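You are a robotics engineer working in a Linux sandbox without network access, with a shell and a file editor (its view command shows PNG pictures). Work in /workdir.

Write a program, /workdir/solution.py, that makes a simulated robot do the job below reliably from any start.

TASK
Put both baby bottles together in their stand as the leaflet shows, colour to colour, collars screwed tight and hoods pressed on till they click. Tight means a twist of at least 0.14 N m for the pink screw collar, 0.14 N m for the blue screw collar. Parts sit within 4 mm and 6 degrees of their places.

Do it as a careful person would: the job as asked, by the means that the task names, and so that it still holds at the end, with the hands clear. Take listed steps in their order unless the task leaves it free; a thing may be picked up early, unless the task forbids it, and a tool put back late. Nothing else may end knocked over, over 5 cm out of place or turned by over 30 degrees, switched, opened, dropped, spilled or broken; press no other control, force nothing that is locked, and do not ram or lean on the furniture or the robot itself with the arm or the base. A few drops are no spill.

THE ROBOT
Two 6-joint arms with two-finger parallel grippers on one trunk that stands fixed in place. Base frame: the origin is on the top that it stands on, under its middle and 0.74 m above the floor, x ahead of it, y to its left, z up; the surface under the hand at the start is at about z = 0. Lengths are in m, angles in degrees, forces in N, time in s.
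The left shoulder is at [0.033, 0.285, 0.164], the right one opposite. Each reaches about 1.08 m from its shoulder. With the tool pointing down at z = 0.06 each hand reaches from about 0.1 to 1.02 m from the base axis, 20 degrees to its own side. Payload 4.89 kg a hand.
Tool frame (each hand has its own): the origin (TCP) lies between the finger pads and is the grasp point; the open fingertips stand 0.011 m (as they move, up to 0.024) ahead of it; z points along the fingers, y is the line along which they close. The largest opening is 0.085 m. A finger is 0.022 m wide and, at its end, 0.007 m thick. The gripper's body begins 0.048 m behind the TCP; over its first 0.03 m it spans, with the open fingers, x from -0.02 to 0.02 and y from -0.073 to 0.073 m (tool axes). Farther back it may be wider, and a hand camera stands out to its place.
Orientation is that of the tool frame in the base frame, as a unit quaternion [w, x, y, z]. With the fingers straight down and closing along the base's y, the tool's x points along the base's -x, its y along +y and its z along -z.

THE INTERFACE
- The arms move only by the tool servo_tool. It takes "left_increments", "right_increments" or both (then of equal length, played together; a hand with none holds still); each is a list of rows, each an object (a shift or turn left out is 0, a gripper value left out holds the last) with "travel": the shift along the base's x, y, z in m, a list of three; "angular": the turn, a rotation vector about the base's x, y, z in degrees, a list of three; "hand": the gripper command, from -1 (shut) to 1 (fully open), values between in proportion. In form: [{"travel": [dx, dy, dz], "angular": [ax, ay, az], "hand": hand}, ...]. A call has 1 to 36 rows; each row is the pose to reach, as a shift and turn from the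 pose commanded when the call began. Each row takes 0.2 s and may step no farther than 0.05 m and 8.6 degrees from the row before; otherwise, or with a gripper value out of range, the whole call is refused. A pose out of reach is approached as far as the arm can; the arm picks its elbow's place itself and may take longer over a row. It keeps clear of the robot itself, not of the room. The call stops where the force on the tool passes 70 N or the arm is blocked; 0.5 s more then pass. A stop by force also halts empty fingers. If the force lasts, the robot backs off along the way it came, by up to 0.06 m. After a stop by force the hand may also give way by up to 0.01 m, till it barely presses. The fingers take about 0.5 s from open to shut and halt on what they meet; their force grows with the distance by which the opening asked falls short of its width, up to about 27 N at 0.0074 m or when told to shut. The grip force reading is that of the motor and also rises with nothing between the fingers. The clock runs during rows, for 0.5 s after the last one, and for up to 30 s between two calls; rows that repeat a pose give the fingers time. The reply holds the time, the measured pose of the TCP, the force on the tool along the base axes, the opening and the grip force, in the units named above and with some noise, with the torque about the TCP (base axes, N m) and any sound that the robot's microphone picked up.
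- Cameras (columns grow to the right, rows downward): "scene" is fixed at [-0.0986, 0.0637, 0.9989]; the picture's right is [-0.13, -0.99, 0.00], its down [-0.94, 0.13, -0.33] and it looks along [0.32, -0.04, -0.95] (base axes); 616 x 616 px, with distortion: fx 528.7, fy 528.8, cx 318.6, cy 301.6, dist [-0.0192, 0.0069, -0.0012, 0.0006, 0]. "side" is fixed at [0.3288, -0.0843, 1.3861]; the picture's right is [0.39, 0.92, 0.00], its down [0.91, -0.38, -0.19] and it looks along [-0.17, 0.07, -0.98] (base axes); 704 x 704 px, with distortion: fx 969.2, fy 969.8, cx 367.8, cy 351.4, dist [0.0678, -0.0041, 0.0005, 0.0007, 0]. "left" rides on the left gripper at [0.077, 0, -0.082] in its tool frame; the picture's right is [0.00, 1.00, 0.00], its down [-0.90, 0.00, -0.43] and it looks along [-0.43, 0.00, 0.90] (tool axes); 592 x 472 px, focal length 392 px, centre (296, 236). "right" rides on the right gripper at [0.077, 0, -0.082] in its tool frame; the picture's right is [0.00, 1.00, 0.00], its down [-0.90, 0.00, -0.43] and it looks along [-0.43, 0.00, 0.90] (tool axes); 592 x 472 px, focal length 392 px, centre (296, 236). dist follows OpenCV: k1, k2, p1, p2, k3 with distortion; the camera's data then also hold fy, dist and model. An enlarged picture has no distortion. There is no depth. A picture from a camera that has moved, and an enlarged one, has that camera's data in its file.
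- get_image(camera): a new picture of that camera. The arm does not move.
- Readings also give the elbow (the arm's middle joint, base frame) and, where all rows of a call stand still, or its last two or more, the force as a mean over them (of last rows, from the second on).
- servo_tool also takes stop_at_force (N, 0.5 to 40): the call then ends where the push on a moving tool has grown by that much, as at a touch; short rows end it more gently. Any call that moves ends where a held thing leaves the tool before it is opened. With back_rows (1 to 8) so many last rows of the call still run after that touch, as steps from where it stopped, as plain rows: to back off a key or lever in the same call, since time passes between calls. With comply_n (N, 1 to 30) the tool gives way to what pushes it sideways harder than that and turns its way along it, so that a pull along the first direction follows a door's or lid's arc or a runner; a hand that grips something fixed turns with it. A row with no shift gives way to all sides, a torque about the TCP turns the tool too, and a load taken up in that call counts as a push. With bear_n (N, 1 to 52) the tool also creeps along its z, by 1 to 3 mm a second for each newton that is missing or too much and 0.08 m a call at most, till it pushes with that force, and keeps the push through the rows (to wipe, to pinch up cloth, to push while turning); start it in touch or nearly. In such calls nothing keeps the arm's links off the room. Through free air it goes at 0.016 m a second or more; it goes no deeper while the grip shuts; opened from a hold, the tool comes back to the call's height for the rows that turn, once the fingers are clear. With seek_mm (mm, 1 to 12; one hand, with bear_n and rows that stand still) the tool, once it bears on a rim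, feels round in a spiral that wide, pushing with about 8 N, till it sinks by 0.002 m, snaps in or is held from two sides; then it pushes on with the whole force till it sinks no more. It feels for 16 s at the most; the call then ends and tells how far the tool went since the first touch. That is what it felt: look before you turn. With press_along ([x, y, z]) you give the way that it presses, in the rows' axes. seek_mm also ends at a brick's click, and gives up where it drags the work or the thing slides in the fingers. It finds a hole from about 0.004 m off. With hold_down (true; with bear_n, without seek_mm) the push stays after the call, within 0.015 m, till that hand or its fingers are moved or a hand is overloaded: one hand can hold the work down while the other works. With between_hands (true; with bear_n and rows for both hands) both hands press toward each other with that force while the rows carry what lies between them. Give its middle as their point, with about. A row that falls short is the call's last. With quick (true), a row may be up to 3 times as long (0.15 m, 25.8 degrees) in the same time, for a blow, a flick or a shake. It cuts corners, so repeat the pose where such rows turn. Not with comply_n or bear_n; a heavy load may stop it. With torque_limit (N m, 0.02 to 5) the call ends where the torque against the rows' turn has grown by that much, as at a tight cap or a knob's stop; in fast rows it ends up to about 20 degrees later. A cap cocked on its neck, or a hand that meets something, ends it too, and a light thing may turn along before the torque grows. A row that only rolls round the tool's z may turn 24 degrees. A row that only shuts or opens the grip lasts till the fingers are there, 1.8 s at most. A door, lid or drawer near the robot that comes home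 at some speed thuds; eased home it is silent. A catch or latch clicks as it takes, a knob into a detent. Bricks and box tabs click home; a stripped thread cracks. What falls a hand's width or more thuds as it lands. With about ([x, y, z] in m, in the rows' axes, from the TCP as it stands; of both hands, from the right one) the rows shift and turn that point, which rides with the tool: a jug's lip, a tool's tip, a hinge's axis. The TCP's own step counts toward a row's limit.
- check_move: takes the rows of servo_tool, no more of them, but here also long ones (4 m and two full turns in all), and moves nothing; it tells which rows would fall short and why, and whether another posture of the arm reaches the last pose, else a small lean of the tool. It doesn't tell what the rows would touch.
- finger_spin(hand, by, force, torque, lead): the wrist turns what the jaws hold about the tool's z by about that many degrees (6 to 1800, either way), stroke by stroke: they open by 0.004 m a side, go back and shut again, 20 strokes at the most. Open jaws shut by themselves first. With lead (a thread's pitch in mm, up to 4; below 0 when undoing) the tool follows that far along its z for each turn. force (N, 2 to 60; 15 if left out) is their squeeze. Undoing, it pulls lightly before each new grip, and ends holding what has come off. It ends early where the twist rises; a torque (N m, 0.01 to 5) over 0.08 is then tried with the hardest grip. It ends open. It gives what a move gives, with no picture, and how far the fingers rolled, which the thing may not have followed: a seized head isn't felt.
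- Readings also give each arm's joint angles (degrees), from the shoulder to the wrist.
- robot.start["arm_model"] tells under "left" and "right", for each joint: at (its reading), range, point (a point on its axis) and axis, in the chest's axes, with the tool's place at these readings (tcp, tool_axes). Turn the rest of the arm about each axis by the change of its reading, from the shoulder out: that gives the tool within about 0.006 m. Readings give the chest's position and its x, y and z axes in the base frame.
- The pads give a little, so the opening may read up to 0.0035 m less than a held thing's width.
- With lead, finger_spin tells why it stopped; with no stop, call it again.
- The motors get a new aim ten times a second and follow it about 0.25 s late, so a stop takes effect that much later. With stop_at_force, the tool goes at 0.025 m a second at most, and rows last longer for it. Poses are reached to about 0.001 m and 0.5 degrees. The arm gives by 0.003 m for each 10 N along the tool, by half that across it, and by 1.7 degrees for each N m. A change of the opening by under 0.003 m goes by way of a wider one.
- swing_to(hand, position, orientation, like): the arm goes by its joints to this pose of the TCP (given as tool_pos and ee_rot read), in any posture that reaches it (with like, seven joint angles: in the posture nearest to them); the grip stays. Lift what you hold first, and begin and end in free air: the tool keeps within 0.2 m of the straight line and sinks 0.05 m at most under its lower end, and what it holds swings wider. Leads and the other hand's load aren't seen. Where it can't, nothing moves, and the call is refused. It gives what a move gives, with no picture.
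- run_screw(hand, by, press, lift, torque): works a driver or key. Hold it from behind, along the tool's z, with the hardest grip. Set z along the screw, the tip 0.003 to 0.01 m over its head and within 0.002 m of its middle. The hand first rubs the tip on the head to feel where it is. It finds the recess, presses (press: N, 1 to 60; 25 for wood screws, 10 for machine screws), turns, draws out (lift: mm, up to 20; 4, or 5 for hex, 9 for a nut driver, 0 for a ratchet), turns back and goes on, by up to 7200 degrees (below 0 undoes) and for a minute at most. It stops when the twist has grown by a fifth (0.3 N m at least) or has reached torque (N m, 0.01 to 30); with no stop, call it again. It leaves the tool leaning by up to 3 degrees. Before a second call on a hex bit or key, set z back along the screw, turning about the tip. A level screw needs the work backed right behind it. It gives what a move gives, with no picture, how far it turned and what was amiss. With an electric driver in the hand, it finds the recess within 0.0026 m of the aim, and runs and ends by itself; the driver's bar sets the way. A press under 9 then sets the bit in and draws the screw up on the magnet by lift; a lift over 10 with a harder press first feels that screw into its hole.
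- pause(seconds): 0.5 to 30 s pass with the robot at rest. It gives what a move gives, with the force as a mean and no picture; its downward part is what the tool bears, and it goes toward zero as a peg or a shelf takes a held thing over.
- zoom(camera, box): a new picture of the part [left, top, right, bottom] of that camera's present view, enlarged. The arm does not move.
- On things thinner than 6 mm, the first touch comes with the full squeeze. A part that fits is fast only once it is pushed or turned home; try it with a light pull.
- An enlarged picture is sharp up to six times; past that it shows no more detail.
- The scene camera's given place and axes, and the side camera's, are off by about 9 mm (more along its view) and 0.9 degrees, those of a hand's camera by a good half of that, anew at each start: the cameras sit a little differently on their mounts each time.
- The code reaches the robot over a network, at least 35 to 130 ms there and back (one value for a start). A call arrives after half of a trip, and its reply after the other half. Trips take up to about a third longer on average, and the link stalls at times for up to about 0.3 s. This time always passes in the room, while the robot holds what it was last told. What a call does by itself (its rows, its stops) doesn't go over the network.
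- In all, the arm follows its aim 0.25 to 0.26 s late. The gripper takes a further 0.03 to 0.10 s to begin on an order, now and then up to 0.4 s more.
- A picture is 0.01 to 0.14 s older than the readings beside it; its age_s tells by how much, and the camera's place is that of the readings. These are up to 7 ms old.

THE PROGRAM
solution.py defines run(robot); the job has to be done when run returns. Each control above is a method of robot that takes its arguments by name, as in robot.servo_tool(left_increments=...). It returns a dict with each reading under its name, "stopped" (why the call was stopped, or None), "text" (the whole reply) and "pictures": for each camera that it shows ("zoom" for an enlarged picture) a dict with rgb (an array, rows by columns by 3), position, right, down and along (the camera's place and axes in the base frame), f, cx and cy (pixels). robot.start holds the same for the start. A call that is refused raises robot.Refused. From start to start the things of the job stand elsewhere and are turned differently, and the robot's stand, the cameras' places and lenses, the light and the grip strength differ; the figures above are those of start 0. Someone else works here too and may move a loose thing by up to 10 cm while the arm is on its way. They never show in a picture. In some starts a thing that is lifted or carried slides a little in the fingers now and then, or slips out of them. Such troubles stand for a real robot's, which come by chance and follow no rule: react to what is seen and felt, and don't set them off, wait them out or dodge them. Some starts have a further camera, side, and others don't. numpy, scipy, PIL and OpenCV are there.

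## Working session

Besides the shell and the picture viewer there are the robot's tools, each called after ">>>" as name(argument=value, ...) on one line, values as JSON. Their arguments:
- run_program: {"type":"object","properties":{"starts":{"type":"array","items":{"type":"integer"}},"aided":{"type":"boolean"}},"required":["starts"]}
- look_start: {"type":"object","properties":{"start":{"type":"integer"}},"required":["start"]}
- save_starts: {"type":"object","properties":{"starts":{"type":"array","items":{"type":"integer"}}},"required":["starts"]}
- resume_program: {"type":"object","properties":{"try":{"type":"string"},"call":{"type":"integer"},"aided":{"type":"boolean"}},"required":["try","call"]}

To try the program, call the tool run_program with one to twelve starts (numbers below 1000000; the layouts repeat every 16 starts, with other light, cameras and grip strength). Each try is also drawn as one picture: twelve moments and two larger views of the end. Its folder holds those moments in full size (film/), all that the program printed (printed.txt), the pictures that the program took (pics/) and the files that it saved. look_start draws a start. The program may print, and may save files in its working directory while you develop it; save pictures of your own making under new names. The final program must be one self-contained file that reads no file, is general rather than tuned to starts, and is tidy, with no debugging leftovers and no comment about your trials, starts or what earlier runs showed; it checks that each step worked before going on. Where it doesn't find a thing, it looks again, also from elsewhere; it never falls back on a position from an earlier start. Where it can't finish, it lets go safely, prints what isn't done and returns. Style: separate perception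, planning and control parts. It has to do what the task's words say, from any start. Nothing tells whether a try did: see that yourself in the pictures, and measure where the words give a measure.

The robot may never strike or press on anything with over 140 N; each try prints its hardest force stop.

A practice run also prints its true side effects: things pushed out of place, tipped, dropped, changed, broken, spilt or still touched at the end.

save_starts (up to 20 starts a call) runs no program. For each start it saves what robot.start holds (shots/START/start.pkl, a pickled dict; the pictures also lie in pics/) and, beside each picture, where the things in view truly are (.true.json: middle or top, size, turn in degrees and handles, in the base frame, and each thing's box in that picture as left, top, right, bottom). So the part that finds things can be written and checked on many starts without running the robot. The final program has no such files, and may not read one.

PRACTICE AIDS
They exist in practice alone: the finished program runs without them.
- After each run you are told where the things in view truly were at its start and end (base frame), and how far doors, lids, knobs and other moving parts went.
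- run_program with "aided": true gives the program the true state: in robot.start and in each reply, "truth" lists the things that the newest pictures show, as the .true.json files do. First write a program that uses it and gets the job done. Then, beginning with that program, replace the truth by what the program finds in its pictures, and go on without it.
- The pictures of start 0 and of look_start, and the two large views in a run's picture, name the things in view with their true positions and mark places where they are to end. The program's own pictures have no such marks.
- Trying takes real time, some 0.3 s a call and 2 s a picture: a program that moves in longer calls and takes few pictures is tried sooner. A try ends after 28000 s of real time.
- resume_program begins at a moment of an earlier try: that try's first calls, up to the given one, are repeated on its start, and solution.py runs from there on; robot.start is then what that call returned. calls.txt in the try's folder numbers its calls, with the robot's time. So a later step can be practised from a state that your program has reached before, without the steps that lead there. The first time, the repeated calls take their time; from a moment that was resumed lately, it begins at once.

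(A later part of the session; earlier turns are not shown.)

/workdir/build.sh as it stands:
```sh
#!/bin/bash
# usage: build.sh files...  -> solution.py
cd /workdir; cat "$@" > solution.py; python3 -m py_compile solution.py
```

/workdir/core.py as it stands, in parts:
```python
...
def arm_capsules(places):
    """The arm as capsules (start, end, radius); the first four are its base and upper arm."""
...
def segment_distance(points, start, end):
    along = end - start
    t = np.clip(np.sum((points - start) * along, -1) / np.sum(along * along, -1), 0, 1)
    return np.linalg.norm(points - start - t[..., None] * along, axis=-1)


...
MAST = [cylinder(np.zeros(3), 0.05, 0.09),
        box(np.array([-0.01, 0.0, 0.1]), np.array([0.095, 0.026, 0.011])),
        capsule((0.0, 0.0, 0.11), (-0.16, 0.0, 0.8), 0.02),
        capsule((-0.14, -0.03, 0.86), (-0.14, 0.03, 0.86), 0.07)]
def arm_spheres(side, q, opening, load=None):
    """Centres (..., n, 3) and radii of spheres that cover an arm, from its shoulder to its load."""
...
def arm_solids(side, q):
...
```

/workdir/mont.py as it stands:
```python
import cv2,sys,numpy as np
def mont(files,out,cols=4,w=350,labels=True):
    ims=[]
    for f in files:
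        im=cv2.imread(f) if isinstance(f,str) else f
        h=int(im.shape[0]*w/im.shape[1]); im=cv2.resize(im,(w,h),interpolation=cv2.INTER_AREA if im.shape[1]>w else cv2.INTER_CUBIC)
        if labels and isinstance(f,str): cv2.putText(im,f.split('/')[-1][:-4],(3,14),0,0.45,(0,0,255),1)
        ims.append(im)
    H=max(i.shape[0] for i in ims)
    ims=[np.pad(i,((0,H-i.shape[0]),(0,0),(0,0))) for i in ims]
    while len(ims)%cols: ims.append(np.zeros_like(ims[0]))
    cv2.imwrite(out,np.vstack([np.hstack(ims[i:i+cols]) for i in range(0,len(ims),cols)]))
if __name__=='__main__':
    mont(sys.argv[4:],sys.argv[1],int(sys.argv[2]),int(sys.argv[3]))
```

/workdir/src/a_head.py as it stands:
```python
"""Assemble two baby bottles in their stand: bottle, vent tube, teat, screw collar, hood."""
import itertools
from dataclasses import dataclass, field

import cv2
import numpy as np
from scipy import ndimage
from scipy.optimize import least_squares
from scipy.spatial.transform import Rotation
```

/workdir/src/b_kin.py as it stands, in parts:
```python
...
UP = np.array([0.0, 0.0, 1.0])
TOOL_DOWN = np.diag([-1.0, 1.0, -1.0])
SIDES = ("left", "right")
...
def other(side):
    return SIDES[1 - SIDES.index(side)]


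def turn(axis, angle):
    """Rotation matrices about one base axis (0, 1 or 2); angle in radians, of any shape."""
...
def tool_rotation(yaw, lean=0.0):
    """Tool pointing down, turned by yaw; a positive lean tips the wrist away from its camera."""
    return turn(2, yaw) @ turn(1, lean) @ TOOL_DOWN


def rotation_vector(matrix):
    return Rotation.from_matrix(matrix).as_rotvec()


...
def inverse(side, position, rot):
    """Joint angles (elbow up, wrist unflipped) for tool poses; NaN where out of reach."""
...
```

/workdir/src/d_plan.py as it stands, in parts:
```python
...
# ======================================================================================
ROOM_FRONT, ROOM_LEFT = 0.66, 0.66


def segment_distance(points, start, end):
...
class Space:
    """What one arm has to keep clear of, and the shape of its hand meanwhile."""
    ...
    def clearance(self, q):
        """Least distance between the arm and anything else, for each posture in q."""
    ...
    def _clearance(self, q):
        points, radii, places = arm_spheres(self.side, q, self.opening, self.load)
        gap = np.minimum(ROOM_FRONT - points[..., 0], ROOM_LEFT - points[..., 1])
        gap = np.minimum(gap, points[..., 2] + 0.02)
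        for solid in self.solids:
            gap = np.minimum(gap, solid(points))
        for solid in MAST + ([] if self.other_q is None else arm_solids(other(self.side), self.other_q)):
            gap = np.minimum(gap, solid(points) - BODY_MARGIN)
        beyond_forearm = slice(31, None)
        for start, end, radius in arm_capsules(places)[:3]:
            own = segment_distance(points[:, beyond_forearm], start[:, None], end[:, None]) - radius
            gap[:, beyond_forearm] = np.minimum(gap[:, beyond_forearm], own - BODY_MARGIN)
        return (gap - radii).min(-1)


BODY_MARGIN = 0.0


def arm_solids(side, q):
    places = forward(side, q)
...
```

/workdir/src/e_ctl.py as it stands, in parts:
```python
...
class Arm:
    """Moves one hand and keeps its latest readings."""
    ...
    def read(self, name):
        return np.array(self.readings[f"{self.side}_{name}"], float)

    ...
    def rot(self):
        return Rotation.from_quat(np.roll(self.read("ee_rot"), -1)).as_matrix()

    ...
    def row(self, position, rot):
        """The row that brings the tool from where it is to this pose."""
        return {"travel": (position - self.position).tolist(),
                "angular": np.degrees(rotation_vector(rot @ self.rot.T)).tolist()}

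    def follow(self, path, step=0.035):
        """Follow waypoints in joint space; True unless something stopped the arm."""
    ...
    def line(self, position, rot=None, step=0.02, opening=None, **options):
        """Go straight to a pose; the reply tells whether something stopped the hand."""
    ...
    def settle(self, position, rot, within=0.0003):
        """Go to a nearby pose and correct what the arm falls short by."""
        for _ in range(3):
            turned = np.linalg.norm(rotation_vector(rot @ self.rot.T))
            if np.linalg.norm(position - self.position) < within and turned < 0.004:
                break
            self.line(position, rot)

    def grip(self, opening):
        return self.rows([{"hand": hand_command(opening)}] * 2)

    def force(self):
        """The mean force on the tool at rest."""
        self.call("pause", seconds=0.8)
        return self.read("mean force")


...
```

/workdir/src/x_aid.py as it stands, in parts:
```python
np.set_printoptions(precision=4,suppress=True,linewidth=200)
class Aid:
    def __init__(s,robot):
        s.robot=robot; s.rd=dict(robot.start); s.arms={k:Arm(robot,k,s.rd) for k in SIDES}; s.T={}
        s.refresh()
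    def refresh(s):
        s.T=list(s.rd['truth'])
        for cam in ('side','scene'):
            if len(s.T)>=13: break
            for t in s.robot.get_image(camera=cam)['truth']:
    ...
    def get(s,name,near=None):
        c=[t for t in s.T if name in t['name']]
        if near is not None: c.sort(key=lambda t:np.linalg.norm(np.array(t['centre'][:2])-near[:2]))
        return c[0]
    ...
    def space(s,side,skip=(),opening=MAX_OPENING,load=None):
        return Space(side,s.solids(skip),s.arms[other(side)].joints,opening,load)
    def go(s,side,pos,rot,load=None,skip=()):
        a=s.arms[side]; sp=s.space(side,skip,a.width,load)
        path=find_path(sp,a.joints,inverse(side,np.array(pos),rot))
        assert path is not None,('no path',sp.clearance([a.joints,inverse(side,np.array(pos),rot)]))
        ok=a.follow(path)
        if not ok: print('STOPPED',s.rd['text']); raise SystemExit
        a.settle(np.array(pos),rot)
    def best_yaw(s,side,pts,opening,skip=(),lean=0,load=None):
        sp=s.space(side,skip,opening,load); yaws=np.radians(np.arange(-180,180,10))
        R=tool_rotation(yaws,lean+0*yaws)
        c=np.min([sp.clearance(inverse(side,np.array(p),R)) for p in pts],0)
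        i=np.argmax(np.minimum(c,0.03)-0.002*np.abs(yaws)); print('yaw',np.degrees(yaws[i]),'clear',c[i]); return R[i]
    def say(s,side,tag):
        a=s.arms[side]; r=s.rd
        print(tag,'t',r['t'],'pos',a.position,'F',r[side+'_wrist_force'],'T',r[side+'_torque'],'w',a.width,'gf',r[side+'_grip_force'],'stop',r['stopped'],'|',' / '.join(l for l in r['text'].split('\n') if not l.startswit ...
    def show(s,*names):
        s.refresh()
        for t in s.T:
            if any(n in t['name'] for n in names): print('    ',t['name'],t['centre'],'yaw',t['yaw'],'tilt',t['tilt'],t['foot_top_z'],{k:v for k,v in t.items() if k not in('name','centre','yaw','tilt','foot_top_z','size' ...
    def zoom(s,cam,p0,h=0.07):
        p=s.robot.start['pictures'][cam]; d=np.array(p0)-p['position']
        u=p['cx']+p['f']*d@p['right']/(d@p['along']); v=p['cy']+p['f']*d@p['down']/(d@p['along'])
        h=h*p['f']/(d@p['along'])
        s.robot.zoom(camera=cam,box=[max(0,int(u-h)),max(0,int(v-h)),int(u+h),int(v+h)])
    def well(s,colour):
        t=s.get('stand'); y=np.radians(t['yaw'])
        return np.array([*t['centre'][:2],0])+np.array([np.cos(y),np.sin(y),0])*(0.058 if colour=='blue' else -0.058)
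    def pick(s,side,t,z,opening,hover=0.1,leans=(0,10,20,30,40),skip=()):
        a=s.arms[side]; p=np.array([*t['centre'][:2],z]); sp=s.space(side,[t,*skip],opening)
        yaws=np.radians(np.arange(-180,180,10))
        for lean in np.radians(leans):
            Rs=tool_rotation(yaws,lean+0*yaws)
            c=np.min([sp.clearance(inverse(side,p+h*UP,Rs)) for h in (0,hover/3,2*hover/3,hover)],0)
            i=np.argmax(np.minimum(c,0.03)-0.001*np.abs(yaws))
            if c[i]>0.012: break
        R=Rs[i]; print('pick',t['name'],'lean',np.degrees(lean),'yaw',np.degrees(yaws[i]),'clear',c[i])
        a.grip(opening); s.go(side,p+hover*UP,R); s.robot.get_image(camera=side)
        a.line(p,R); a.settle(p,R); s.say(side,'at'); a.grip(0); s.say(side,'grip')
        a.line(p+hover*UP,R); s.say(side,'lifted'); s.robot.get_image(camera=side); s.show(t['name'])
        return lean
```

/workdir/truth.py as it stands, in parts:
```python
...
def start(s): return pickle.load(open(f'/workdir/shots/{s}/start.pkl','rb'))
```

```bash
cd /workdir; cat > last.sh <<'E'
#!/bin/bash
ls -d /workdir/runs/* | sort | tail -${1:-1} | head -1
E
chmod +x last.sh; d=$(./last.sh); sed 's/stop stopped.*|/STOP |/; s/; the commanded pose now.*//' $d/printed.txt | cut -c1-220;  python3 mont.py view/m.png 4 390 $(ls $d/pics/*{left,zoom}.png | sort | tail -n 8 ); tail -1 $d/calls.txt
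```

```text
pick blue baby bottle lean 10.0 yaw 0.0 clear 0.04490567370267552
at t 12.5 pos [0.1329 0.178  0.092 ] F [-0.3, 0.2, 0.0] T [0.02, -0.01, 0.01] w 0.0852 gf 0.0 stop None | 
grip t 14.2 pos [0.1325 0.1776 0.0927] F [1.3, 0.2, -1.4] T [0.0, -0.01, -0.02] w 0.0579 gf 22.6 stop None | 
lifted t 16.0 pos [0.132  0.1779 0.1921] F [0.1, -1.2, -0.6] T [0.01, -0.01, -0.03] w 0.0579 gf 22.6 stop None | 
     blue baby bottle [0.13, 0.178, 0.161] yaw -90.0 tilt 1 [0.099, 0.222] {}
yaw 0.0 clear 0.04750094229292493
over t 25.9 pos [ 0.2118 -0.0612  0.1343] F [0.1, 0.8, -0.8] T [0.01, -0.02, -0.04] w 0.0579 gf 22.7 stop None | 
touch t 28.1 pos [ 0.2112 -0.0602  0.1086] F [0.2, 0.6, 0.6] T [-0.01, -0.02, -0.02] w 0.0004 gf 18.1 STOP | stopped in row 9 (left hand): the held thing left the tool; the commanded pose is now the measured one
     bottle stand [0.189, -0.008, 0.018] yaw -67.0 tilt 0 [0.0, 0.036] {}
     blue baby bottle [0.093, -0.205, 0.029] yaw 64.0 tilt 90 [-0.012, 0.07] {}
push t 30.7 pos [ 0.2118 -0.0613  0.0913] F [-0.8, 0.4, 0.2] T [0.01, -0.02, -0.02] w 0.0004 gf 18.8 stop None | 
     bottle stand [0.189, -0.008, 0.018] yaw -67.0 tilt 0 [0.0, 0.036] {}
     blue baby bottle [0.117, -0.155, 0.029] yaw 64.0 tilt 90 [-0.011, 0.069] {}
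[ 0.18 -0.07 -0.03]
twist t 33.3 pos [ 0.2121 -0.0616  0.0915] F [-0.7, 0.5, 0.2] T [0.04, -0.01, -0.01] w 0.0004 gf 18.3 stop None | 
[0.21 0.01 0.09] [-0.01  0.02  0.  ]
     bottle stand [0.189, -0.008, 0.018] yaw -67.0 tilt 0 [0.0, 0.036] {}
     blue baby bottle [0.117, -0.155, 0.029] yaw 64.0 tilt 90 [-0.011, 0.069] {}
twist t 35.9 pos [ 0.2121 -0.0615  0.0914] F [0.3, 0.4, -0.9] T [-0.04, 0.01, 0.0] w 0.0004 gf 18.3 stop None | 
[0.01 0.02 0.2 ] [-0.03  0.   -0.01]
     bottle stand [0.189, -0.008, 0.018] yaw -67.0 tilt 0 [0.0, 0.036] {}
     blue baby bottle [0.117, -0.155, 0.029] yaw 64.0 tilt 90 [-0.011, 0.069] {}
twist t 38.5 pos [ 0.2123 -0.062   0.0914] F [-0.8, -0.3, -0.9] T [-0.04, 0.01, 0.02] w 0.0004 gf 18.4 stop None | 
[-0.07 -0.01  0.04] [0.05 0.   0.  ]
     bottle stand [0.189, -0.008, 0.018] yaw -67.0 tilt 0 [0.0, 0.036] {}
     blue baby bottle [0.117, -0.155, 0.029] yaw 64.0 tilt 90 [-0.011, 0.069] {}
pull t 40.9 pos [ 0.2126 -0.0622  0.0952] F [-0.9, -0.2, -0.3] T [0.0, 0.02, 0.07] w 0.0004 gf 18.9 stop None | 
[ 0.31 -0.05 -0.05]
     bottle stand [0.189, -0.008, 0.018] yaw -67.0 tilt 0 [0.0, 0.036] {}
     blue baby bottle [0.117, -0.155, 0.029] yaw 64.0 tilt 90 [-0.011, 0.069] {}
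     bottle stand [0.189, -0.008, 0.018] yaw -67.0 tilt 0 [0.0, 0.036] {}
     blue baby bottle [0.117, -0.155, 0.029] yaw 64.0 tilt 90 [-0.011, 0.069] {}
pick green vent tube lean 0.0 yaw 50.0 clear 0.03083113640762313
at t 60.2 pos [0.2595 0.2067 0.1112] F [0.0, -1.3, -0.6] T [-0.04, -0.03, 0.01] w 0.0449 gf 0.1 stop None | 
grip t 61.4 pos [0.2596 0.2067 0.1114] F [-0.4, -0.5, 1.2] T [0.02, 0.01, -0.02] w 0.0165 gf 22.6 stop None | 
lifted t 63.4 pos [0.2595 0.2072 0.2223] F [0.1, -0.4, -0.4] T [-0.01, -0.01, -0.01] w 0.0165 gf 23.5 stop None | 
     green vent tube [0.268, 0.283, 0.058] yaw -96.0 tilt 0 [0.016, 0.1] {}
     green vent tube [0.26, 0.208, 0.169] yaw -96.0 tilt 0 [0.127, 0.211] {}
over t 72.1 pos [ 0.1319 -0.1413  0.2601] F [-0.2, 0.3, 0.0] T [0.02, -0.01, -0.01] w 0.0165 gf 22.7 stop None | left hand out of reach, approached as far as the arm can: row 1 (row 1: the arm would meet the other arm; s
touch t 73.1 pos [ 0.1319 -0.1413  0.2601] F [0.5, 0.2, 0.1] T [-0.02, 0.04, -0.02] w 0.0165 gf 23.1 stop None | left hand out of reach, approached as far as the arm can: row 1 (row 1: the arm would meet the other arm; s
     green vent tube [0.268, 0.283, 0.058] yaw -96.0 tilt 0 [0.016, 0.1] {}
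     blue baby bottle [0.117, -0.155, 0.029] yaw 64.0 tilt 90 [-0.011, 0.069] {}
     green vent tube [0.132, -0.141, 0.207] yaw -144.0 tilt 0 [0.165, 0.249] {}
push t 74.8 pos [ 0.1323 -0.143   0.2518] F [-0.3, 1.2, 0.3] T [-0.02, 0.0, 0.0] w 0.0165 gf 23.1 stop None | left hand out of reach, approached as far as the arm can: row 4 (row 4: the arm would meet the other arm; shor
     green vent tube [0.268, 0.283, 0.058] yaw -96.0 tilt 0 [0.016, 0.1] {}
     blue baby bottle [0.117, -0.155, 0.029] yaw 64.0 tilt 90 [-0.011, 0.069] {}
     green vent tube [0.133, -0.143, 0.199] yaw -144.0 tilt 0 [0.156, 0.241] {}
     green vent tube [0.268, 0.283, 0.058] yaw -96.0 tilt 0 [0.016, 0.1] {}
     blue baby bottle [0.093, -0.205, 0.029] yaw 64.0 tilt 90 [-0.012, 0.07] {}
     green vent tube [0.153, -0.094, 0.033] yaw -170.0 tilt 44 [-0.018, 0.084] {}
     blue baby bottle [0.097, -0.198, 0.029] yaw 64.0 tilt 90 [-0.011, 0.07] {}
74 77.5 s zoom
```

View /workdir/view/m.png

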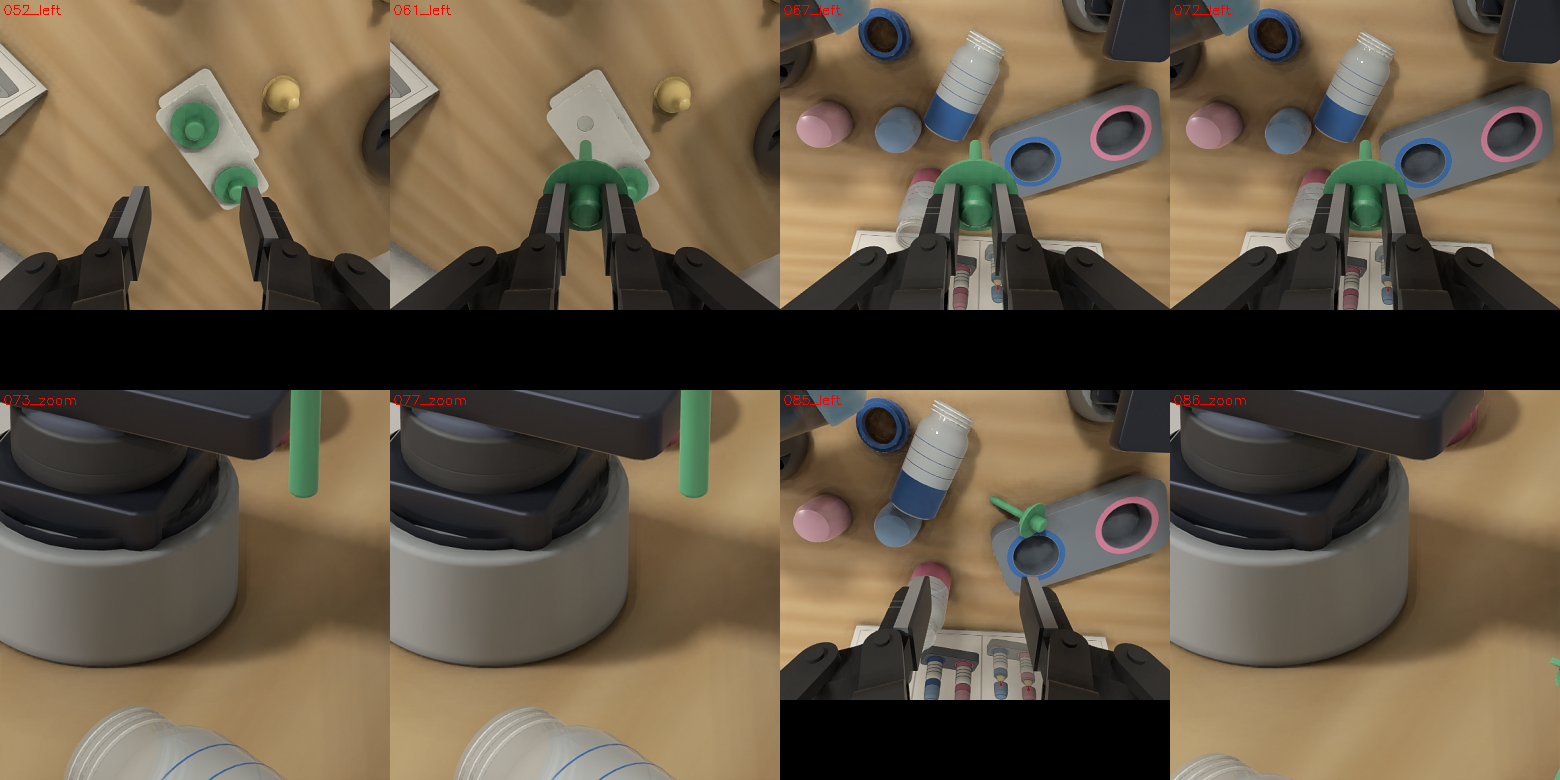

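```bash
cd /workdir; head -3 runs/004_start14/printed.txt | cut -c1-150; cat > src/x2.py <<'E'
import pickle,time
def run(robot):
    rd=dict(robot.start); arms={k:Arm(robot,k,rd) for k in SIDES}
    rng=np.random.default_rng(1); out=[]
    for side,via in (('left',[0.3,0.1,0.25]),('right',[0.3,-0.1,0.25])):
        a=arms[side]; home=a.joints
        sp=Space(side,[],arms[other(side)].joints)
        a.follow([a.joints,inverse(side,np.array(via),TOOL_DOWN)])
        for k in range(250):
            p=np.array([rng.uniform(-0.05,0.2),rng.uniform(-0.35,0.35),rng.uniform(0.03,0.3)])
            if k%2: p[1]=np.sign(p[1])*rng.uniform(0.2,0.35); p[2]=rng.uniform(0.02,0.12)
            R=tool_rotation(rng.uniform(-2.5,2.5),rng.choice([0,0,rng.uniform(0,0.7)]))
            r=robot.check_move(**{side+'_increments':[a.row(a.position+(p-a.position)*t,Rotation.from_rotvec(rotation_vector(R@a.rot.T)*t).as_matrix()@a.rot) for t in np.arange(1,37)/36]})
            out.append((side,a.position,a.rot,p,R,arms[other(side)].joints,r['text']))
        a.follow([a.joints,home])
    pickle.dump(out,open('chk.pkl','wb'))
E
./build.sh src/a_head.py src/b_kin.py src/d_plan.py src/e_ctl.py src/x2.py
```

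```text
yaw 0.0 clear 0.008029100065079564
at t 12.3 pos [0.1318 0.1776 0.0915] F [0.1, 0.2, 0.4] T [0.03, 0.01, 0.02] w 0.0852 gf 0.1 stop None | 
grip t 14.0 pos [0.1319 0.1775 0.0929] F [0.0, 0.1, 3.2] T [0.07, 0.02, -0.02] w 0.058 gf 22.2 stop None | 
```

>>> run_program(starts=[14], aided=true)

```text
start 14: the program ran to its end; ended at 58 s after 504 calls; force stops 0; side effects: none; picture: runs/006_start14/film.png
truly, at the start (base frame, m): bottle stand middle [0.189, -0.008, 0.018], turned -67.0 degrees; pink baby bottle middle [0.272, -0.205, 0.061], turned -127.0 degrees; green vent tube middle [0.268, 0.283, 0.058], turned -96.0 degrees; bottle teat middle [0.024, 0.238, 0.024], turned -95.0 degrees; blue baby bottle middle [0.132, 0.178, 0.061], turned -90.0 degrees; green vent tube middle [0.26, 0.207, 0.058], turned -96.0 degrees; bottle teat middle [0.175, 0.265, 0.024], turned -96.0 degrees; pink screw collar middle [0.001, 0.126, 0.013], turned -63.0 degrees; pink bottle hood middle [0.175, -0.339, 0.026], turned -72.0 degrees; blue screw collar middle [0.068, -0.24, 0.013], turned -69.0 degrees; blue bottle hood middle [0.179, -0.243, 0.026], turned -90.0 degrees; leaflet middle [0.47, -0.126, 0.133], turned -92.0 degrees; draining rack middle [0.264, 0.245, 0.039], turned -96.0 degrees
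truly, at the end (base frame, m): bottle stand middle [0.189, -0.008, 0.018], turned -67.0 degrees; pink baby bottle middle [0.272, -0.205, 0.061], turned -127.0 degrees; green vent tube middle [0.268, 0.283, 0.058], turned -96.0 degrees; bottle teat middle [0.024, 0.238, 0.024], turned -95.0 degrees; blue baby bottle middle [0.132, 0.178, 0.061], turned -90.0 degrees; green vent tube middle [0.26, 0.207, 0.058], turned -96.0 degrees; bottle teat middle [0.175, 0.265, 0.024], turned -96.0 degrees; pink screw collar middle [0.001, 0.126, 0.013], turned -63.0 degrees; pink bottle hood middle [0.175, -0.339, 0.026], turned -72.0 degrees; blue screw collar middle [0.068, -0.24, 0.013], turned -69.0 degrees; blue bottle hood middle [0.179, -0.243, 0.026], turned -90.0 degrees; leaflet middle [0.47, -0.126, 0.133], turned -92.0 degrees; draining rack middle [0.264, 0.245, 0.039], turned -96.0 degrees
```

```bash
cd /workdir; d=$(./last.sh); ls $d; cat > an_chk.py <<'E'
from core import *
import pickle,re,collections,sys
out=pickle.load(open(sys.argv[1]+'/chk.pkl','rb'))
print(collections.Counter(re.sub(r'[-\d.,]+ ?','',o[-1]) for o in out).most_common(12))
res=collections.defaultdict(list)
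names=['sh']*4+['ua']*9+['el']*4+['fa']*10+['w1']*4+['w2']*4+['w3']*6+['gb','stalk','cam','box','box']+['f']*28
for side,p0,R0,p,R,oq,text in out:
    t=np.arange(1,37)/36
    P=p0+(p-p0)*t[:,None]; RR=Rotation.from_rotvec(rotation_vector(R@R0.T)*t[:,None]).as_matrix()@R0
    q=inverse(side,P,RR)
    m=re.search(r'\(row (\d+): ([^;]*);',text)
    k=int(m.group(1))-1 if m else 36
    def gaps(q):
        pts,rad,pl=arm_spheres(side,q[None],0.085); pts=pts[0]
        g={}
        for i,s in enumerate(MAST): g[f'mast{i}']=s(pts)-rad
        for i,s in enumerate(arm_solids(other(side),oq)): g[f'oth{i}']=s(pts)-rad
        for i,(a,b,r) in enumerate(arm_capsules(pl)[:3]):
            v=segment_distance(pts,a[0],b[0])-r-rad; v[:31]=1; g[f'own{i}']=v
        kk=min(g,key=lambda n:g[n].min()); return kk,names[g[kk].argmin()],g[kk].min()
    if k<36 and np.isfinite(q[k]).all():
        g=gaps(q[k]); res[(m.group(2)[:40],g[0],g[1])].append(round(g[2]*1000))
    elif k<36: res[(m.group(2)[:40],'nan','')].append(0)
for k,v in sorted(res.items()): print(k,len(v),sorted(v)[:2],np.median(v),sorted(v)[-3:])
E
python3 an_chk.py $d
```

```text
calls.txt
chk.pkl
film
film.png
pics
printed.txt
solution.py
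[('every row is in reach', 154), ('right hand would fall short: row (row : the arm would meet the other arm; short by m and degrees; no clear posture reaches the last pose from here)', 74), ('left hand would fall short: row (row : the arm would meet the other arm; short by m and degrees; no clear posture reaches the last pose from here)', 57), ("left hand would fall short: row (row : the arm would meet the robot's body; short by m and degrees; no clear posture reaches the last pose from here; it does with the tool turned by [] degrees about the base axes)", 56), ("right hand would fall short: row (row : the arm would meet the robot's body; short by m and degrees; no clear posture reaches the last pose from here; it does with the tool turned by [] degrees about the base axes)", 51), ("right hand would fall short: row (row : the arm would meet the robot's body; short by m and degrees; no clear posture reaches the last pose from here)", 29), ("left hand would fall short: row (row : the arm would meet the robot's body; short by m and degrees; no clear posture reaches the last pose from here)", 21), ('left hand would fall short: row (row : the arm would meet the other arm; short by m and degrees; no clear posture reaches the last pose from here; it does with the tool turned by [] degrees about the base axes)', 17), ('left hand would fall short: row (row : joint at its end (is at the shoulder); short by m and degrees; another posture of the arm reaches the last pose)', 12), ('right hand would fall short: row (row : the arm would meet the other arm; short by m and degrees; no clear posture reaches the last pose from here; it does with the tool turned by [] degrees about the base axes)', 10), ('left hand would fall short: row (row : joint at its end (is at the shoulder); short by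 m and degrees; no clear posture reaches the last pose from here; it does with the tool turned by [] degrees about the base axes)', 6), ('left hand would fall short: row (row : joint at its end (is at the shoulder); short by m and degrees; no clear posture reaches the last pose from here)', 3)]
('joint 6 at its end (1 is at the shoulder', 'nan', '') 26 [0, 0] 0.0 [0, 0, 0]
("the arm can't take that pose from this p", 'nan', '') 1 [0] 0.0 [0]
('the arm would meet the other arm', 'mast2', 'w1') 1 [5] 5.0 [5]
('the arm would meet the other arm', 'mast2', 'w2') 3 [-3, 5] 5.0 [-3, 5, 15]
('the arm would meet the other arm', 'nan', '') 1 [0] 0.0 [0]
('the arm would meet the other arm', 'oth0', 'cam') 1 [5] 5.0 [5]
('the arm would meet the other arm', 'oth1', 'box') 8 [-8, -1] 3.5 [9, 16, 17]
('the arm would meet the other arm', 'oth1', 'cam') 26 [-19, -17] 3.0 [10, 10, 11]
('the arm would meet the other arm', 'oth1', 'f') 56 [-13, -12] 2.0 [15, 16, 16]
('the arm would meet the other arm', 'oth2', 'box') 1 [3] 3.0 [3]
('the arm would meet the other arm', 'oth2', 'cam') 34 [-25, -23] -1.0 [11, 14, 16]
('the arm would meet the other arm', 'oth2', 'f') 9 [-9, -3] 10.0 [12, 13, 20]
('the arm would meet the other arm', 'oth2', 'w2') 5 [-15, -3] 2.0 [2, 9, 11]
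('the arm would meet the other arm', 'oth2', 'w3') 4 [-13, -9] -3.5 [-9, 2, 7]
('the arm would meet the other arm', 'oth3', 'w3') 7 [18, 19] 20.0 [21, 30, 37]
('the arm would meet the other arm', 'oth6', 'w1') 2 [7, 8] 7.5 [7, 8]
("the arm would meet the robot's body", 'mast0', 'f') 2 [-21, -12] -16.5 [-21, -12]
("the arm would meet the robot's body", 'mast1', 'f') 2 [-18, -11] -14.5 [-18, -11]
("the arm would meet the robot's body", 'mast2', 'box') 1 [-8] -8.0 [-8]
("the arm would meet the robot's body", 'mast2', 'cam') 4 [-18, -16] -14.5 [-16, -13, -9]
("the arm would meet the robot's body", 'mast2', 'f') 8 [-15, -15] -14.0 [-9, -8, -1]
("the arm would meet the robot's body", 'mast2', 'w2') 3 [-19, -17] -17.0 [-19, -17, -14]
("the arm would meet the robot's body", 'mast2', 'w3') 1 [-16] -16.0 [-16]
("the arm would meet the robot's body", 'nan', '') 5 [0, 0] 0.0 [0, 0, 0]
("the arm would meet the robot's body", 'own1', 'box') 2 [19, 20] 19.5 [19, 20]
("the arm would meet the robot's body", 'own1', 'cam') 38 [-9, -7] 1.0 [7, 10, 10]
("the arm would meet the robot's body", 'own1', 'f') 88 [-8, -1] 14.0 [22, 22, 22]
("the arm would meet the robot's body", 'own2', 'f') 1 [12] 12.0 [12]
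("the arm would meet the robot's body", 'own2', 'w2') 6 [16, 18] 21.0 [21, 22, 23]
```

```bash
cd /workdir; python3 - <<'E'
s=open('src/d_plan.py').read()
s=s.replace("""        for solid in self.solids:
            gap = np.minimum(gap, solid(points))
        for solid in MAST + ([] if self.other_q is None else arm_solids(other(self.side), self.other_q)):
""","""        for solid in self.solids + MAST:
            gap = np.minimum(gap, solid(points))
        for solid in [] if self.other_q is None else arm_solids(other(self.side), self.other_q):
""").replace("BODY_MARGIN = 0.0\n\n\n","").replace("ROOM_FRONT, ROOM_LEFT = 0.66, 0.66\n","ROOM_FRONT, ROOM_LEFT = 0.66, 0.66\nBODY_MARGIN = 0.016\n")
open('src/d_plan.py','w').write(s)
s=open('src/x_aid.py').read()
s=s.replace("class Aid:","""import builtins,re
_log=open('log.txt','w')
def print(*a): builtins.print(*a,file=_log,flush=True)
class Aid:""").replace("'stop',r['stopped'],'|',' / '.join(l for l","'|',' / '.join(re.sub('; the commanded pose.*','',l) for l").replace("if c[i]>0.012: break","if c[i]>0.004: break")
open('src/x_aid.py','w').write(s)
E
cat > src/x1.py <<'E'
def run(robot):
    A=Aid(robot); L,R=A.arms['left'],A.arms['right']
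    A.go('right',[0.36,-0.5,0.3],TOOL_DOWN)
    t=A.get('blue baby'); lean=A.pick('left',t,0.092,0.085)
    w=A.well('blue'); load=np.array([[0,0,z,0.03] for z in (0,0.03,0.065)])
    t=A.get('blue baby')
    rot=A.best_yaw('left',[w+0.1*UP,w+0.15*UP],0.07,[t],lean)
    A.go('left',w+0.19*UP,rot,load,[t])
    L.line(w+0.135*UP,rot); L.settle(w+0.135*UP,rot); A.say('left','over')
    L.line(w+0.095*UP,rot,step=0.004,stop_at_force=4); A.say('left','touch'); A.show('blue baby','stand')
    assert L.width>0.03
    L.line(w+0.092*UP,rot,step=0.002,stop_at_force=15); A.say('left','push'); A.show('blue baby','stand')
    print(L.force())
    for k in range(2):
        L.line(L.position,turn(2,np.radians(-8))@L.rot); A.say('left','twist'); print(L.force(),L.read('torque')); A.show('blue baby','stand')
    L.line(L.position+0.003*UP); A.say('left','pull'); print(L.force());A.show('blue baby','stand')
    L.line(L.position-0.006*UP,step=0.002,stop_at_force=4)
    L.grip(0.08); L.line(L.position+0.1*UP); A.show('blue baby','stand'); robot.get_image(camera='left'); A.zoom('scene',w+0.06*UP,0.1)
    w=np.array([*A.get('blue baby')['centre'][:2],0])
    t=A.get('vent',np.array([0.26,0.2])); A.pick('left',t,0.112,0.045,hover=0.11,skip=[A.get('rack')])
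    t=A.get('vent',L.position); rot=TOOL_DOWN
    A.go('left',w+0.26*UP,rot,np.array([[0,0,z,0.01] for z in (0.03,0.06,0.09)]),[t]); robot.get_image(camera='left')
    L.line(w+0.175*UP,rot); L.settle(w+0.175*UP,rot); A.say('left','over'); robot.get_image(camera='left');A.zoom('scene',w+0.14*UP,0.06)
    L.line(w+0.145*UP,rot,step=0.003,stop_at_force=3); A.say('left','touch'); A.show('blue baby','vent');A.zoom('scene',w+0.14*UP,0.06)
    L.line(w+0.145*UP,rot,step=0.002,stop_at_force=10); A.say('left','push'); A.show('blue baby','vent')
    L.grip(0.045); L.line(L.position+0.08*UP); A.show('blue baby','vent'); robot.get_image(camera='left'); A.zoom('scene',w+0.14*UP,0.06)
E
cat > xb.sh <<'E'
#!/bin/bash
./build.sh src/a_head.py src/b_kin.py src/d_plan.py src/e_ctl.py src/x_aid.py $1
E
chmod +x xb.sh; ./xb.sh src/x1.py
```

```text
(no output)
```

>>> run_program(starts=[14], aided=true)

```text
start 14: the program ran to its end; ended at 83 s after 70 calls; force stops 0; side effects: none; picture: runs/007_start14/film.png
truly, at the start (base frame, m): bottle stand middle [0.189, -0.008, 0.018], turned -67.0 degrees; pink baby bottle middle [0.272, -0.205, 0.061], turned -127.0 degrees; green vent tube middle [0.268, 0.283, 0.058], turned -96.0 degrees; bottle teat middle [0.024, 0.238, 0.024], turned -95.0 degrees; blue baby bottle middle [0.132, 0.178, 0.061], turned -90.0 degrees; green vent tube middle [0.26, 0.207, 0.058], turned -96.0 degrees; bottle teat middle [0.175, 0.265, 0.024], turned -96.0 degrees; pink screw collar middle [0.001, 0.126, 0.013], turned -63.0 degrees; pink bottle hood middle [0.175, -0.339, 0.026], turned -72.0 degrees; blue screw collar middle [0.068, -0.24, 0.013], turned -69.0 degrees; blue bottle hood middle [0.179, -0.243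, 0.026], turned -90.0 degrees; leaflet middle [0.47, -0.126, 0.133], turned -92.0 degrees; draining rack middle [0.264, 0.245, 0.039], turned -96.0 degrees
truly, at the end (base frame, m): bottle stand middle [0.189, -0.008, 0.018], turned -67.0 degrees; pink baby bottle middle [0.272, -0.205, 0.061], turned -127.0 degrees; green vent tube middle [0.268, 0.283, 0.058], turned -96.0 degrees; bottle teat middle [0.024, 0.238, 0.024], turned -95.0 degrees; blue baby bottle middle [0.212, -0.061, 0.071], turned -106.0 degrees; green vent tube middle [0.213, -0.061, 0.106], turned -146.0 degrees; bottle teat middle [0.175, 0.265, 0.024], turned -96.0 degrees; pink screw collar middle [0.001, 0.126, 0.013], turned -63.0 degrees; pink bottle hood middle [0.175, -0.339, 0.026], turned -72.0 degrees; blue screw collar middle [0.068, -0.24, 0.013], turned -69.0 degrees; blue bottle hood middle [0.179, -0.243, 0.026], turned -90.0 degrees; leaflet middle [0.47, -0.126, 0.133], turned -92.0 degrees; draining rack middle [0.264, 0.245, 0.039], turned -96.0 degrees
```

```bash
cd /workdir; d=$(./last.sh); cut -c1-200 $d/log.txt | grep -v "0.268, 0.283";  python3 mont.py view/m.png 4 390 $(ls $d/pics/*{left,zoom}.png | sort | tail -n 4 ); tail -1 $d/calls.txt
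```

```text
pick blue baby bottle lean 0.0 yaw 0.0 clear 0.008029100065079564
at t 18.8 pos [0.1314 0.1783 0.0917] F [0.1, 0.3, -0.1] T [-0.04, 0.01, 0.0] w 0.0852 gf 0.2 | 
grip t 20.5 pos [0.1315 0.1783 0.0922] F [0.0, -0.1, 0.4] T [-0.05, -0.02, -0.01] w 0.058 gf 22.4 | 
lifted t 22.3 pos [0.1319 0.1781 0.1905] F [0.5, 0.4, -1.3] T [0.0, 0.0, 0.01] w 0.058 gf 22.4 | 
     blue baby bottle [0.132, 0.178, 0.159] yaw -90.0 tilt 1 [0.098, 0.221] {}
yaw 0.0 clear 0.04750094229292493
over t 32.2 pos [ 0.2117 -0.0612  0.1347] F [-0.3, -0.1, -0.8] T [0.02, -0.01, 0.01] w 0.058 gf 22.7 | 
touch t 34.9 pos [ 0.212  -0.0614  0.1021] F [-0.5, 0.3, -0.1] T [0.04, 0.0, 0.04] w 0.058 gf 22.5 | stopped in row 10 (left hand): the force on the tool changed by as much as was asked
     bottle stand [0.189, -0.008, 0.018] yaw -67.0 tilt 0 [0.0, 0.036] {}
     blue baby bottle [0.212, -0.061, 0.071] yaw -90.0 tilt 0 [0.01, 0.132] {}
push t 36.6 pos [ 0.2122 -0.0619  0.1021] F [-0.2, 0.3, 2.5] T [-0.02, 0.0, -0.01] w 0.058 gf 23.0 | stopped in row 5 (left hand): the force on the tool changed by as much as was asked
     bottle stand [0.189, -0.008, 0.018] yaw -67.0 tilt 0 [0.0, 0.036] {}
     blue baby bottle [0.213, -0.062, 0.071] yaw -90.0 tilt 0 [0.01, 0.132] {}
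[-0.06  0.12  1.  ]
twist t 39.1 pos [ 0.212  -0.0612  0.1022] F [0.1, 0.8, -0.7] T [0.0, -0.01, -0.02] w 0.058 gf 22.7 | 
[-0.06  0.07 -0.2 ] [-0.02 -0.04 -0.04]
     bottle stand [0.189, -0.008, 0.018] yaw -67.0 tilt 0 [0.0, 0.036] {}
     blue baby bottle [0.212, -0.061, 0.071] yaw -98.0 tilt 0 [0.01, 0.133] {}
twist t 41.7 pos [ 0.2109 -0.0615  0.1023] F [0.0, 0.1, 1.2] T [-0.01, 0.0, -0.01] w 0.058 gf 22.9 | 
[-0.16  0.08 -0.27] [-0.02 -0.01  0.  ]
     bottle stand [0.189, -0.008, 0.018] yaw -67.0 tilt 0 [0.0, 0.036] {}
     blue baby bottle [0.212, -0.062, 0.071] yaw -106.0 tilt 0 [0.01, 0.132] {}
pull t 44.1 pos [ 0.2116 -0.0613  0.1048] F [0.1, -0.3, 0.7] T [-0.01, -0.01, -0.01] w 0.058 gf 22.4 | 
[-0.19  0.17 -0.45]
     bottle stand [0.189, -0.008, 0.018] yaw -67.0 tilt 0 [0.0, 0.036] {}
     blue baby bottle [0.212, -0.061, 0.074] yaw -106.0 tilt 0 [0.012, 0.135] {}
     bottle stand [0.189, -0.008, 0.018] yaw -67.0 tilt 0 [0.0, 0.036] {}
     blue baby bottle [0.212, -0.061, 0.071] yaw -106.0 tilt 0 [0.01, 0.132] {}
pick green vent tube lean 0.0 yaw 50.0 clear 0.03083113640762313
at t 62.3 pos [0.2608 0.2065 0.1123] F [-0.2, 0.1, -0.3] T [-0.02, 0.02, -0.03] w 0.045 gf 0.2 | 
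grip t 63.6 pos [0.2608 0.2065 0.1123] F [-0.4, 0.1, 0.9] T [0.0, -0.02, 0.01] w 0.0166 gf 22.6 | 
lifted t 65.6 pos [0.2604 0.207  0.2205] F [-0.6, 0.3, -0.3] T [0.03, 0.0, -0.03] w 0.0166 gf 23.1 | 
     green vent tube [0.26, 0.207, 0.166] yaw -97.0 tilt 0 [0.124, 0.209] {}
over t 76.2 pos [ 0.2126 -0.0608  0.1754] F [-0.1, 0.0, 0.1] T [0.01, -0.02, -0.02] w 0.0166 gf 23.2 | 
touch t 78.5 pos [ 0.2122 -0.0607  0.16  ] F [-0.6, 0.6, 1.1] T [0.0, 0.01, -0.02] w 0.0166 gf 22.8 | stopped in row 7 (left hand): the force on the tool changed by as much as was asked
     blue baby bottle [0.212, -0.061, 0.071] yaw -106.0 tilt 0 [0.01, 0.132] {}
     green vent tube [0.213, -0.061, 0.106] yaw -146.0 tilt 0 [0.064, 0.148] {}
push t 80.0 pos [ 0.2123 -0.0608  0.16  ] F [0.0, 0.7, 1.1] T [-0.03, -0.01, 0.01] w 0.0166 gf 22.8 | stopped in row 4 (left hand): the force on the tool changed by as much as was asked
     blue baby bottle [0.212, -0.061, 0.071] yaw -106.0 tilt 0 [0.01, 0.132] {}
     green vent tube [0.213, -0.061, 0.106] yaw -146.0 tilt 0 [0.064, 0.148] {}
     blue baby bottle [0.212, -0.061, 0.071] yaw -106.0 tilt 0 [0.01, 0.132] {}
     green vent tube [0.213, -0.061, 0.106] yaw -146.0 tilt 0 [0.064, 0.148] {}
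70 83.2 s zoom
```

View /workdir/view/m.png

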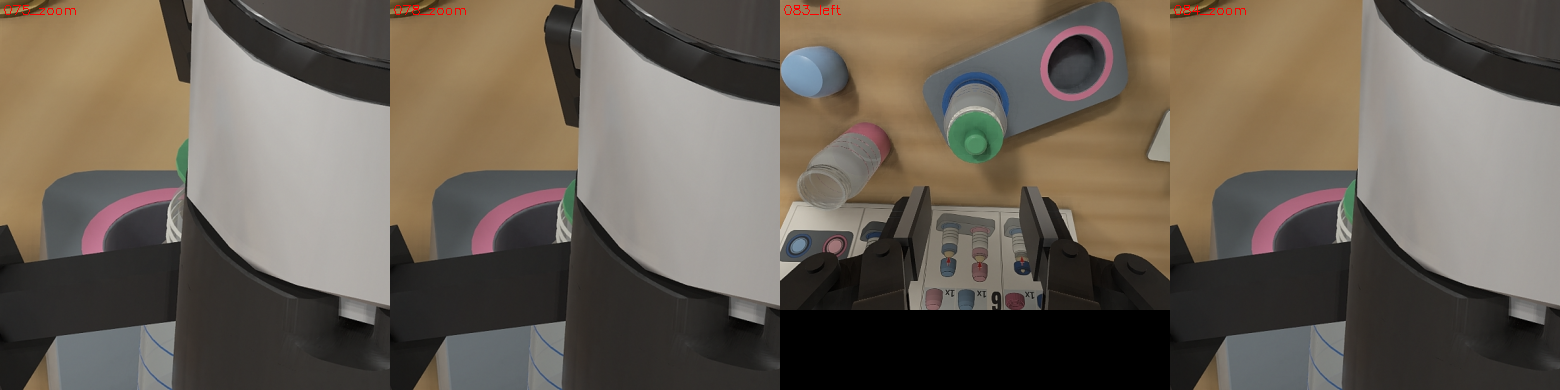

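```bash
cd /workdir; cat >> src/x_aid.py <<'E'
    def look(s,side,target,dist,lean,avoid=None,prefer=0):
        sp=s.space(side); yaws=np.radians(np.arange(-180,180,5)); Rs=tool_rotation(yaws,np.radians(lean)+0*yaws)
        if avoid is not None: sp.solids+=avoid
        P=np.array(target)-Rs@(np.array([0.077,0,-0.082])+dist*np.array([-0.431,0,0.902]))
        c=sp.clearance(inverse(side,P,Rs)); i=np.argmax(np.minimum(c,0.03)+0.002*np.cos(yaws-np.radians(prefer))); print('look yaw',np.degrees(yaws[i]),c[i])
        s.go(side,P[i],Rs[i])
    def snap(s,side,h=110):
        s.robot.zoom(camera=side,box=[296-h,236-h,296+h,236+h])
E
cat > src/x3.py <<'E'
def run(robot):
    robot.start.update(robot.pause(seconds=0.5)); robot.start['truth']=[]
    A=Aid(robot); L,R=A.arms['left'],A.arms['right']
    w=np.array([*A.get('blue baby')['centre'][:2],0])
    t=A.get('teat',np.array([0.175,0.265])); lean=A.pick('left',t,0.026,0.065,hover=0.15)
    A.look('right',w+0.15*UP,0.27,-48,prefer=90); A.snap('right')
    t=A.get('teat',L.position)
    rot=A.best_yaw('left',[w+0.16*UP,w+0.22*UP],0.06,[t,A.get('blue baby'),A.get('vent',w)],lean)
    A.go('left',w+0.23*UP,rot,np.array([[0,0,0.01,0.025]]),[t]); robot.get_image(camera='left')
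    L.line(w+0.18*UP,rot); L.settle(w+0.18*UP,rot); A.say('left','over'); robot.get_image(camera='left'); A.snap('right')
    L.line(w+0.15*UP,rot,step=0.003,stop_at_force=3); A.say('left','touch'); A.show('blue baby','teat','vent');A.snap('right')
    L.line(w+0.15*UP,rot,step=0.002,stop_at_force=10); A.say('left','push'); A.show('blue baby','teat')
    L.grip(0.065); L.line(L.position+0.08*UP); A.show('blue baby','teat'); robot.get_image(camera='left'); A.snap('right')
    A.go('left',[0.3,0.2,0.3],TOOL_DOWN)
    A.go('right',[0.25,-0.25,0.3],TOOL_DOWN)
    t=A.get('blue screw'); lean=A.pick('right',t,0.026,0.08,hover=0.15)
    A.look('left',w+0.15*UP,0.27,-48,prefer=-90); A.snap('left')
    t=A.get('blue screw')
    rot=A.best_yaw('right',[w+0.14*UP,w+0.22*UP],0.07,[t,A.get('blue baby'),A.get('vent',w),A.get('teat',w)],lean)
    A.go('right',w+0.25*UP,rot,np.array([[0,0,0.01,0.03]]),[t]); robot.get_image(camera='right')
    R.line(w+0.185*UP,rot); R.settle(w+0.185*UP,rot); A.say('right','over'); robot.get_image(camera='right'); A.snap('left')
    R.line(w+0.13*UP,rot,step=0.003,stop_at_force=3); A.say('right','touch'); A.show('blue baby','teat','blue screw');A.snap('left')
    R.line(R.position-0.01*UP,rot,step=0.002,stop_at_force=8); A.say('right','push'); A.show('blue baby','blue screw')
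    R.grip(0.08); R.line(R.position+0.08*UP); A.show('blue baby','blue screw'); robot.get_image(camera='right'); A.snap('left')
E
./xb.sh src/x3.py
```

```text
(no output)
```

>>> resume_program(try="007_start14", call=70, aided=true)

```text
start 14: the program ran to its end; ended at 185 s after 82 calls; force stops 0; side effects: none; picture: runs/008_start14/film.png
truly, at the start (base frame, m): bottle stand middle [0.189, -0.008, 0.018], turned -67.0 degrees; pink baby bottle middle [0.272, -0.205, 0.061], turned -127.0 degrees; green vent tube middle [0.268, 0.283, 0.058], turned -96.0 degrees; bottle teat middle [0.024, 0.238, 0.024], turned -95.0 degrees; blue baby bottle middle [0.132, 0.178, 0.061], turned -90.0 degrees; green vent tube middle [0.26, 0.207, 0.058], turned -96.0 degrees; bottle teat middle [0.175, 0.265, 0.024], turned -96.0 degrees; pink screw collar middle [0.001, 0.126, 0.013], turned -63.0 degrees; pink bottle hood middle [0.175, -0.339, 0.026], turned -72.0 degrees; blue screw collar middle [0.068, -0.24, 0.013], turned -69.0 degrees; blue bottle hood middle [0.179, -0.243, 0.026], turned -90.0 degrees; leaflet middle [0.47, -0.126, 0.133], turned -92.0 degrees; draining rack middle [0.264, 0.245, 0.039], turned -96.0 degrees
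truly, at the end (base frame, m): bottle stand middle [0.189, -0.008, 0.018], turned -67.0 degrees; pink baby bottle middle [0.272, -0.205, 0.061], turned -127.0 degrees; green vent tube middle [0.268, 0.283, 0.058], turned -96.0 degrees; bottle teat middle [0.024, 0.238, 0.024], turned -95.0 degrees; blue baby bottle middle [0.213, -0.06, 0.071], turned -106.0 degrees; green vent tube middle [0.213, -0.059, 0.106], turned -146.0 degrees; bottle teat middle [0.213, -0.06, 0.158], turned 33.0 degrees; pink screw collar middle [0.001, 0.126, 0.013], turned -63.0 degrees; pink bottle hood middle [0.175, -0.339, 0.026], turned -72.0 degrees; blue screw collar middle [0.213, -0.06, 0.14], turned -178.0 degrees; blue bottle hood middle [0.179, -0.243, 0.026], turned -90.0 degrees; draining rack middle [0.264, 0.245, 0.039], turned -96.0 degrees; leaflet middle [0.47, -0.126, 0.133], turned -92.0 degrees
```

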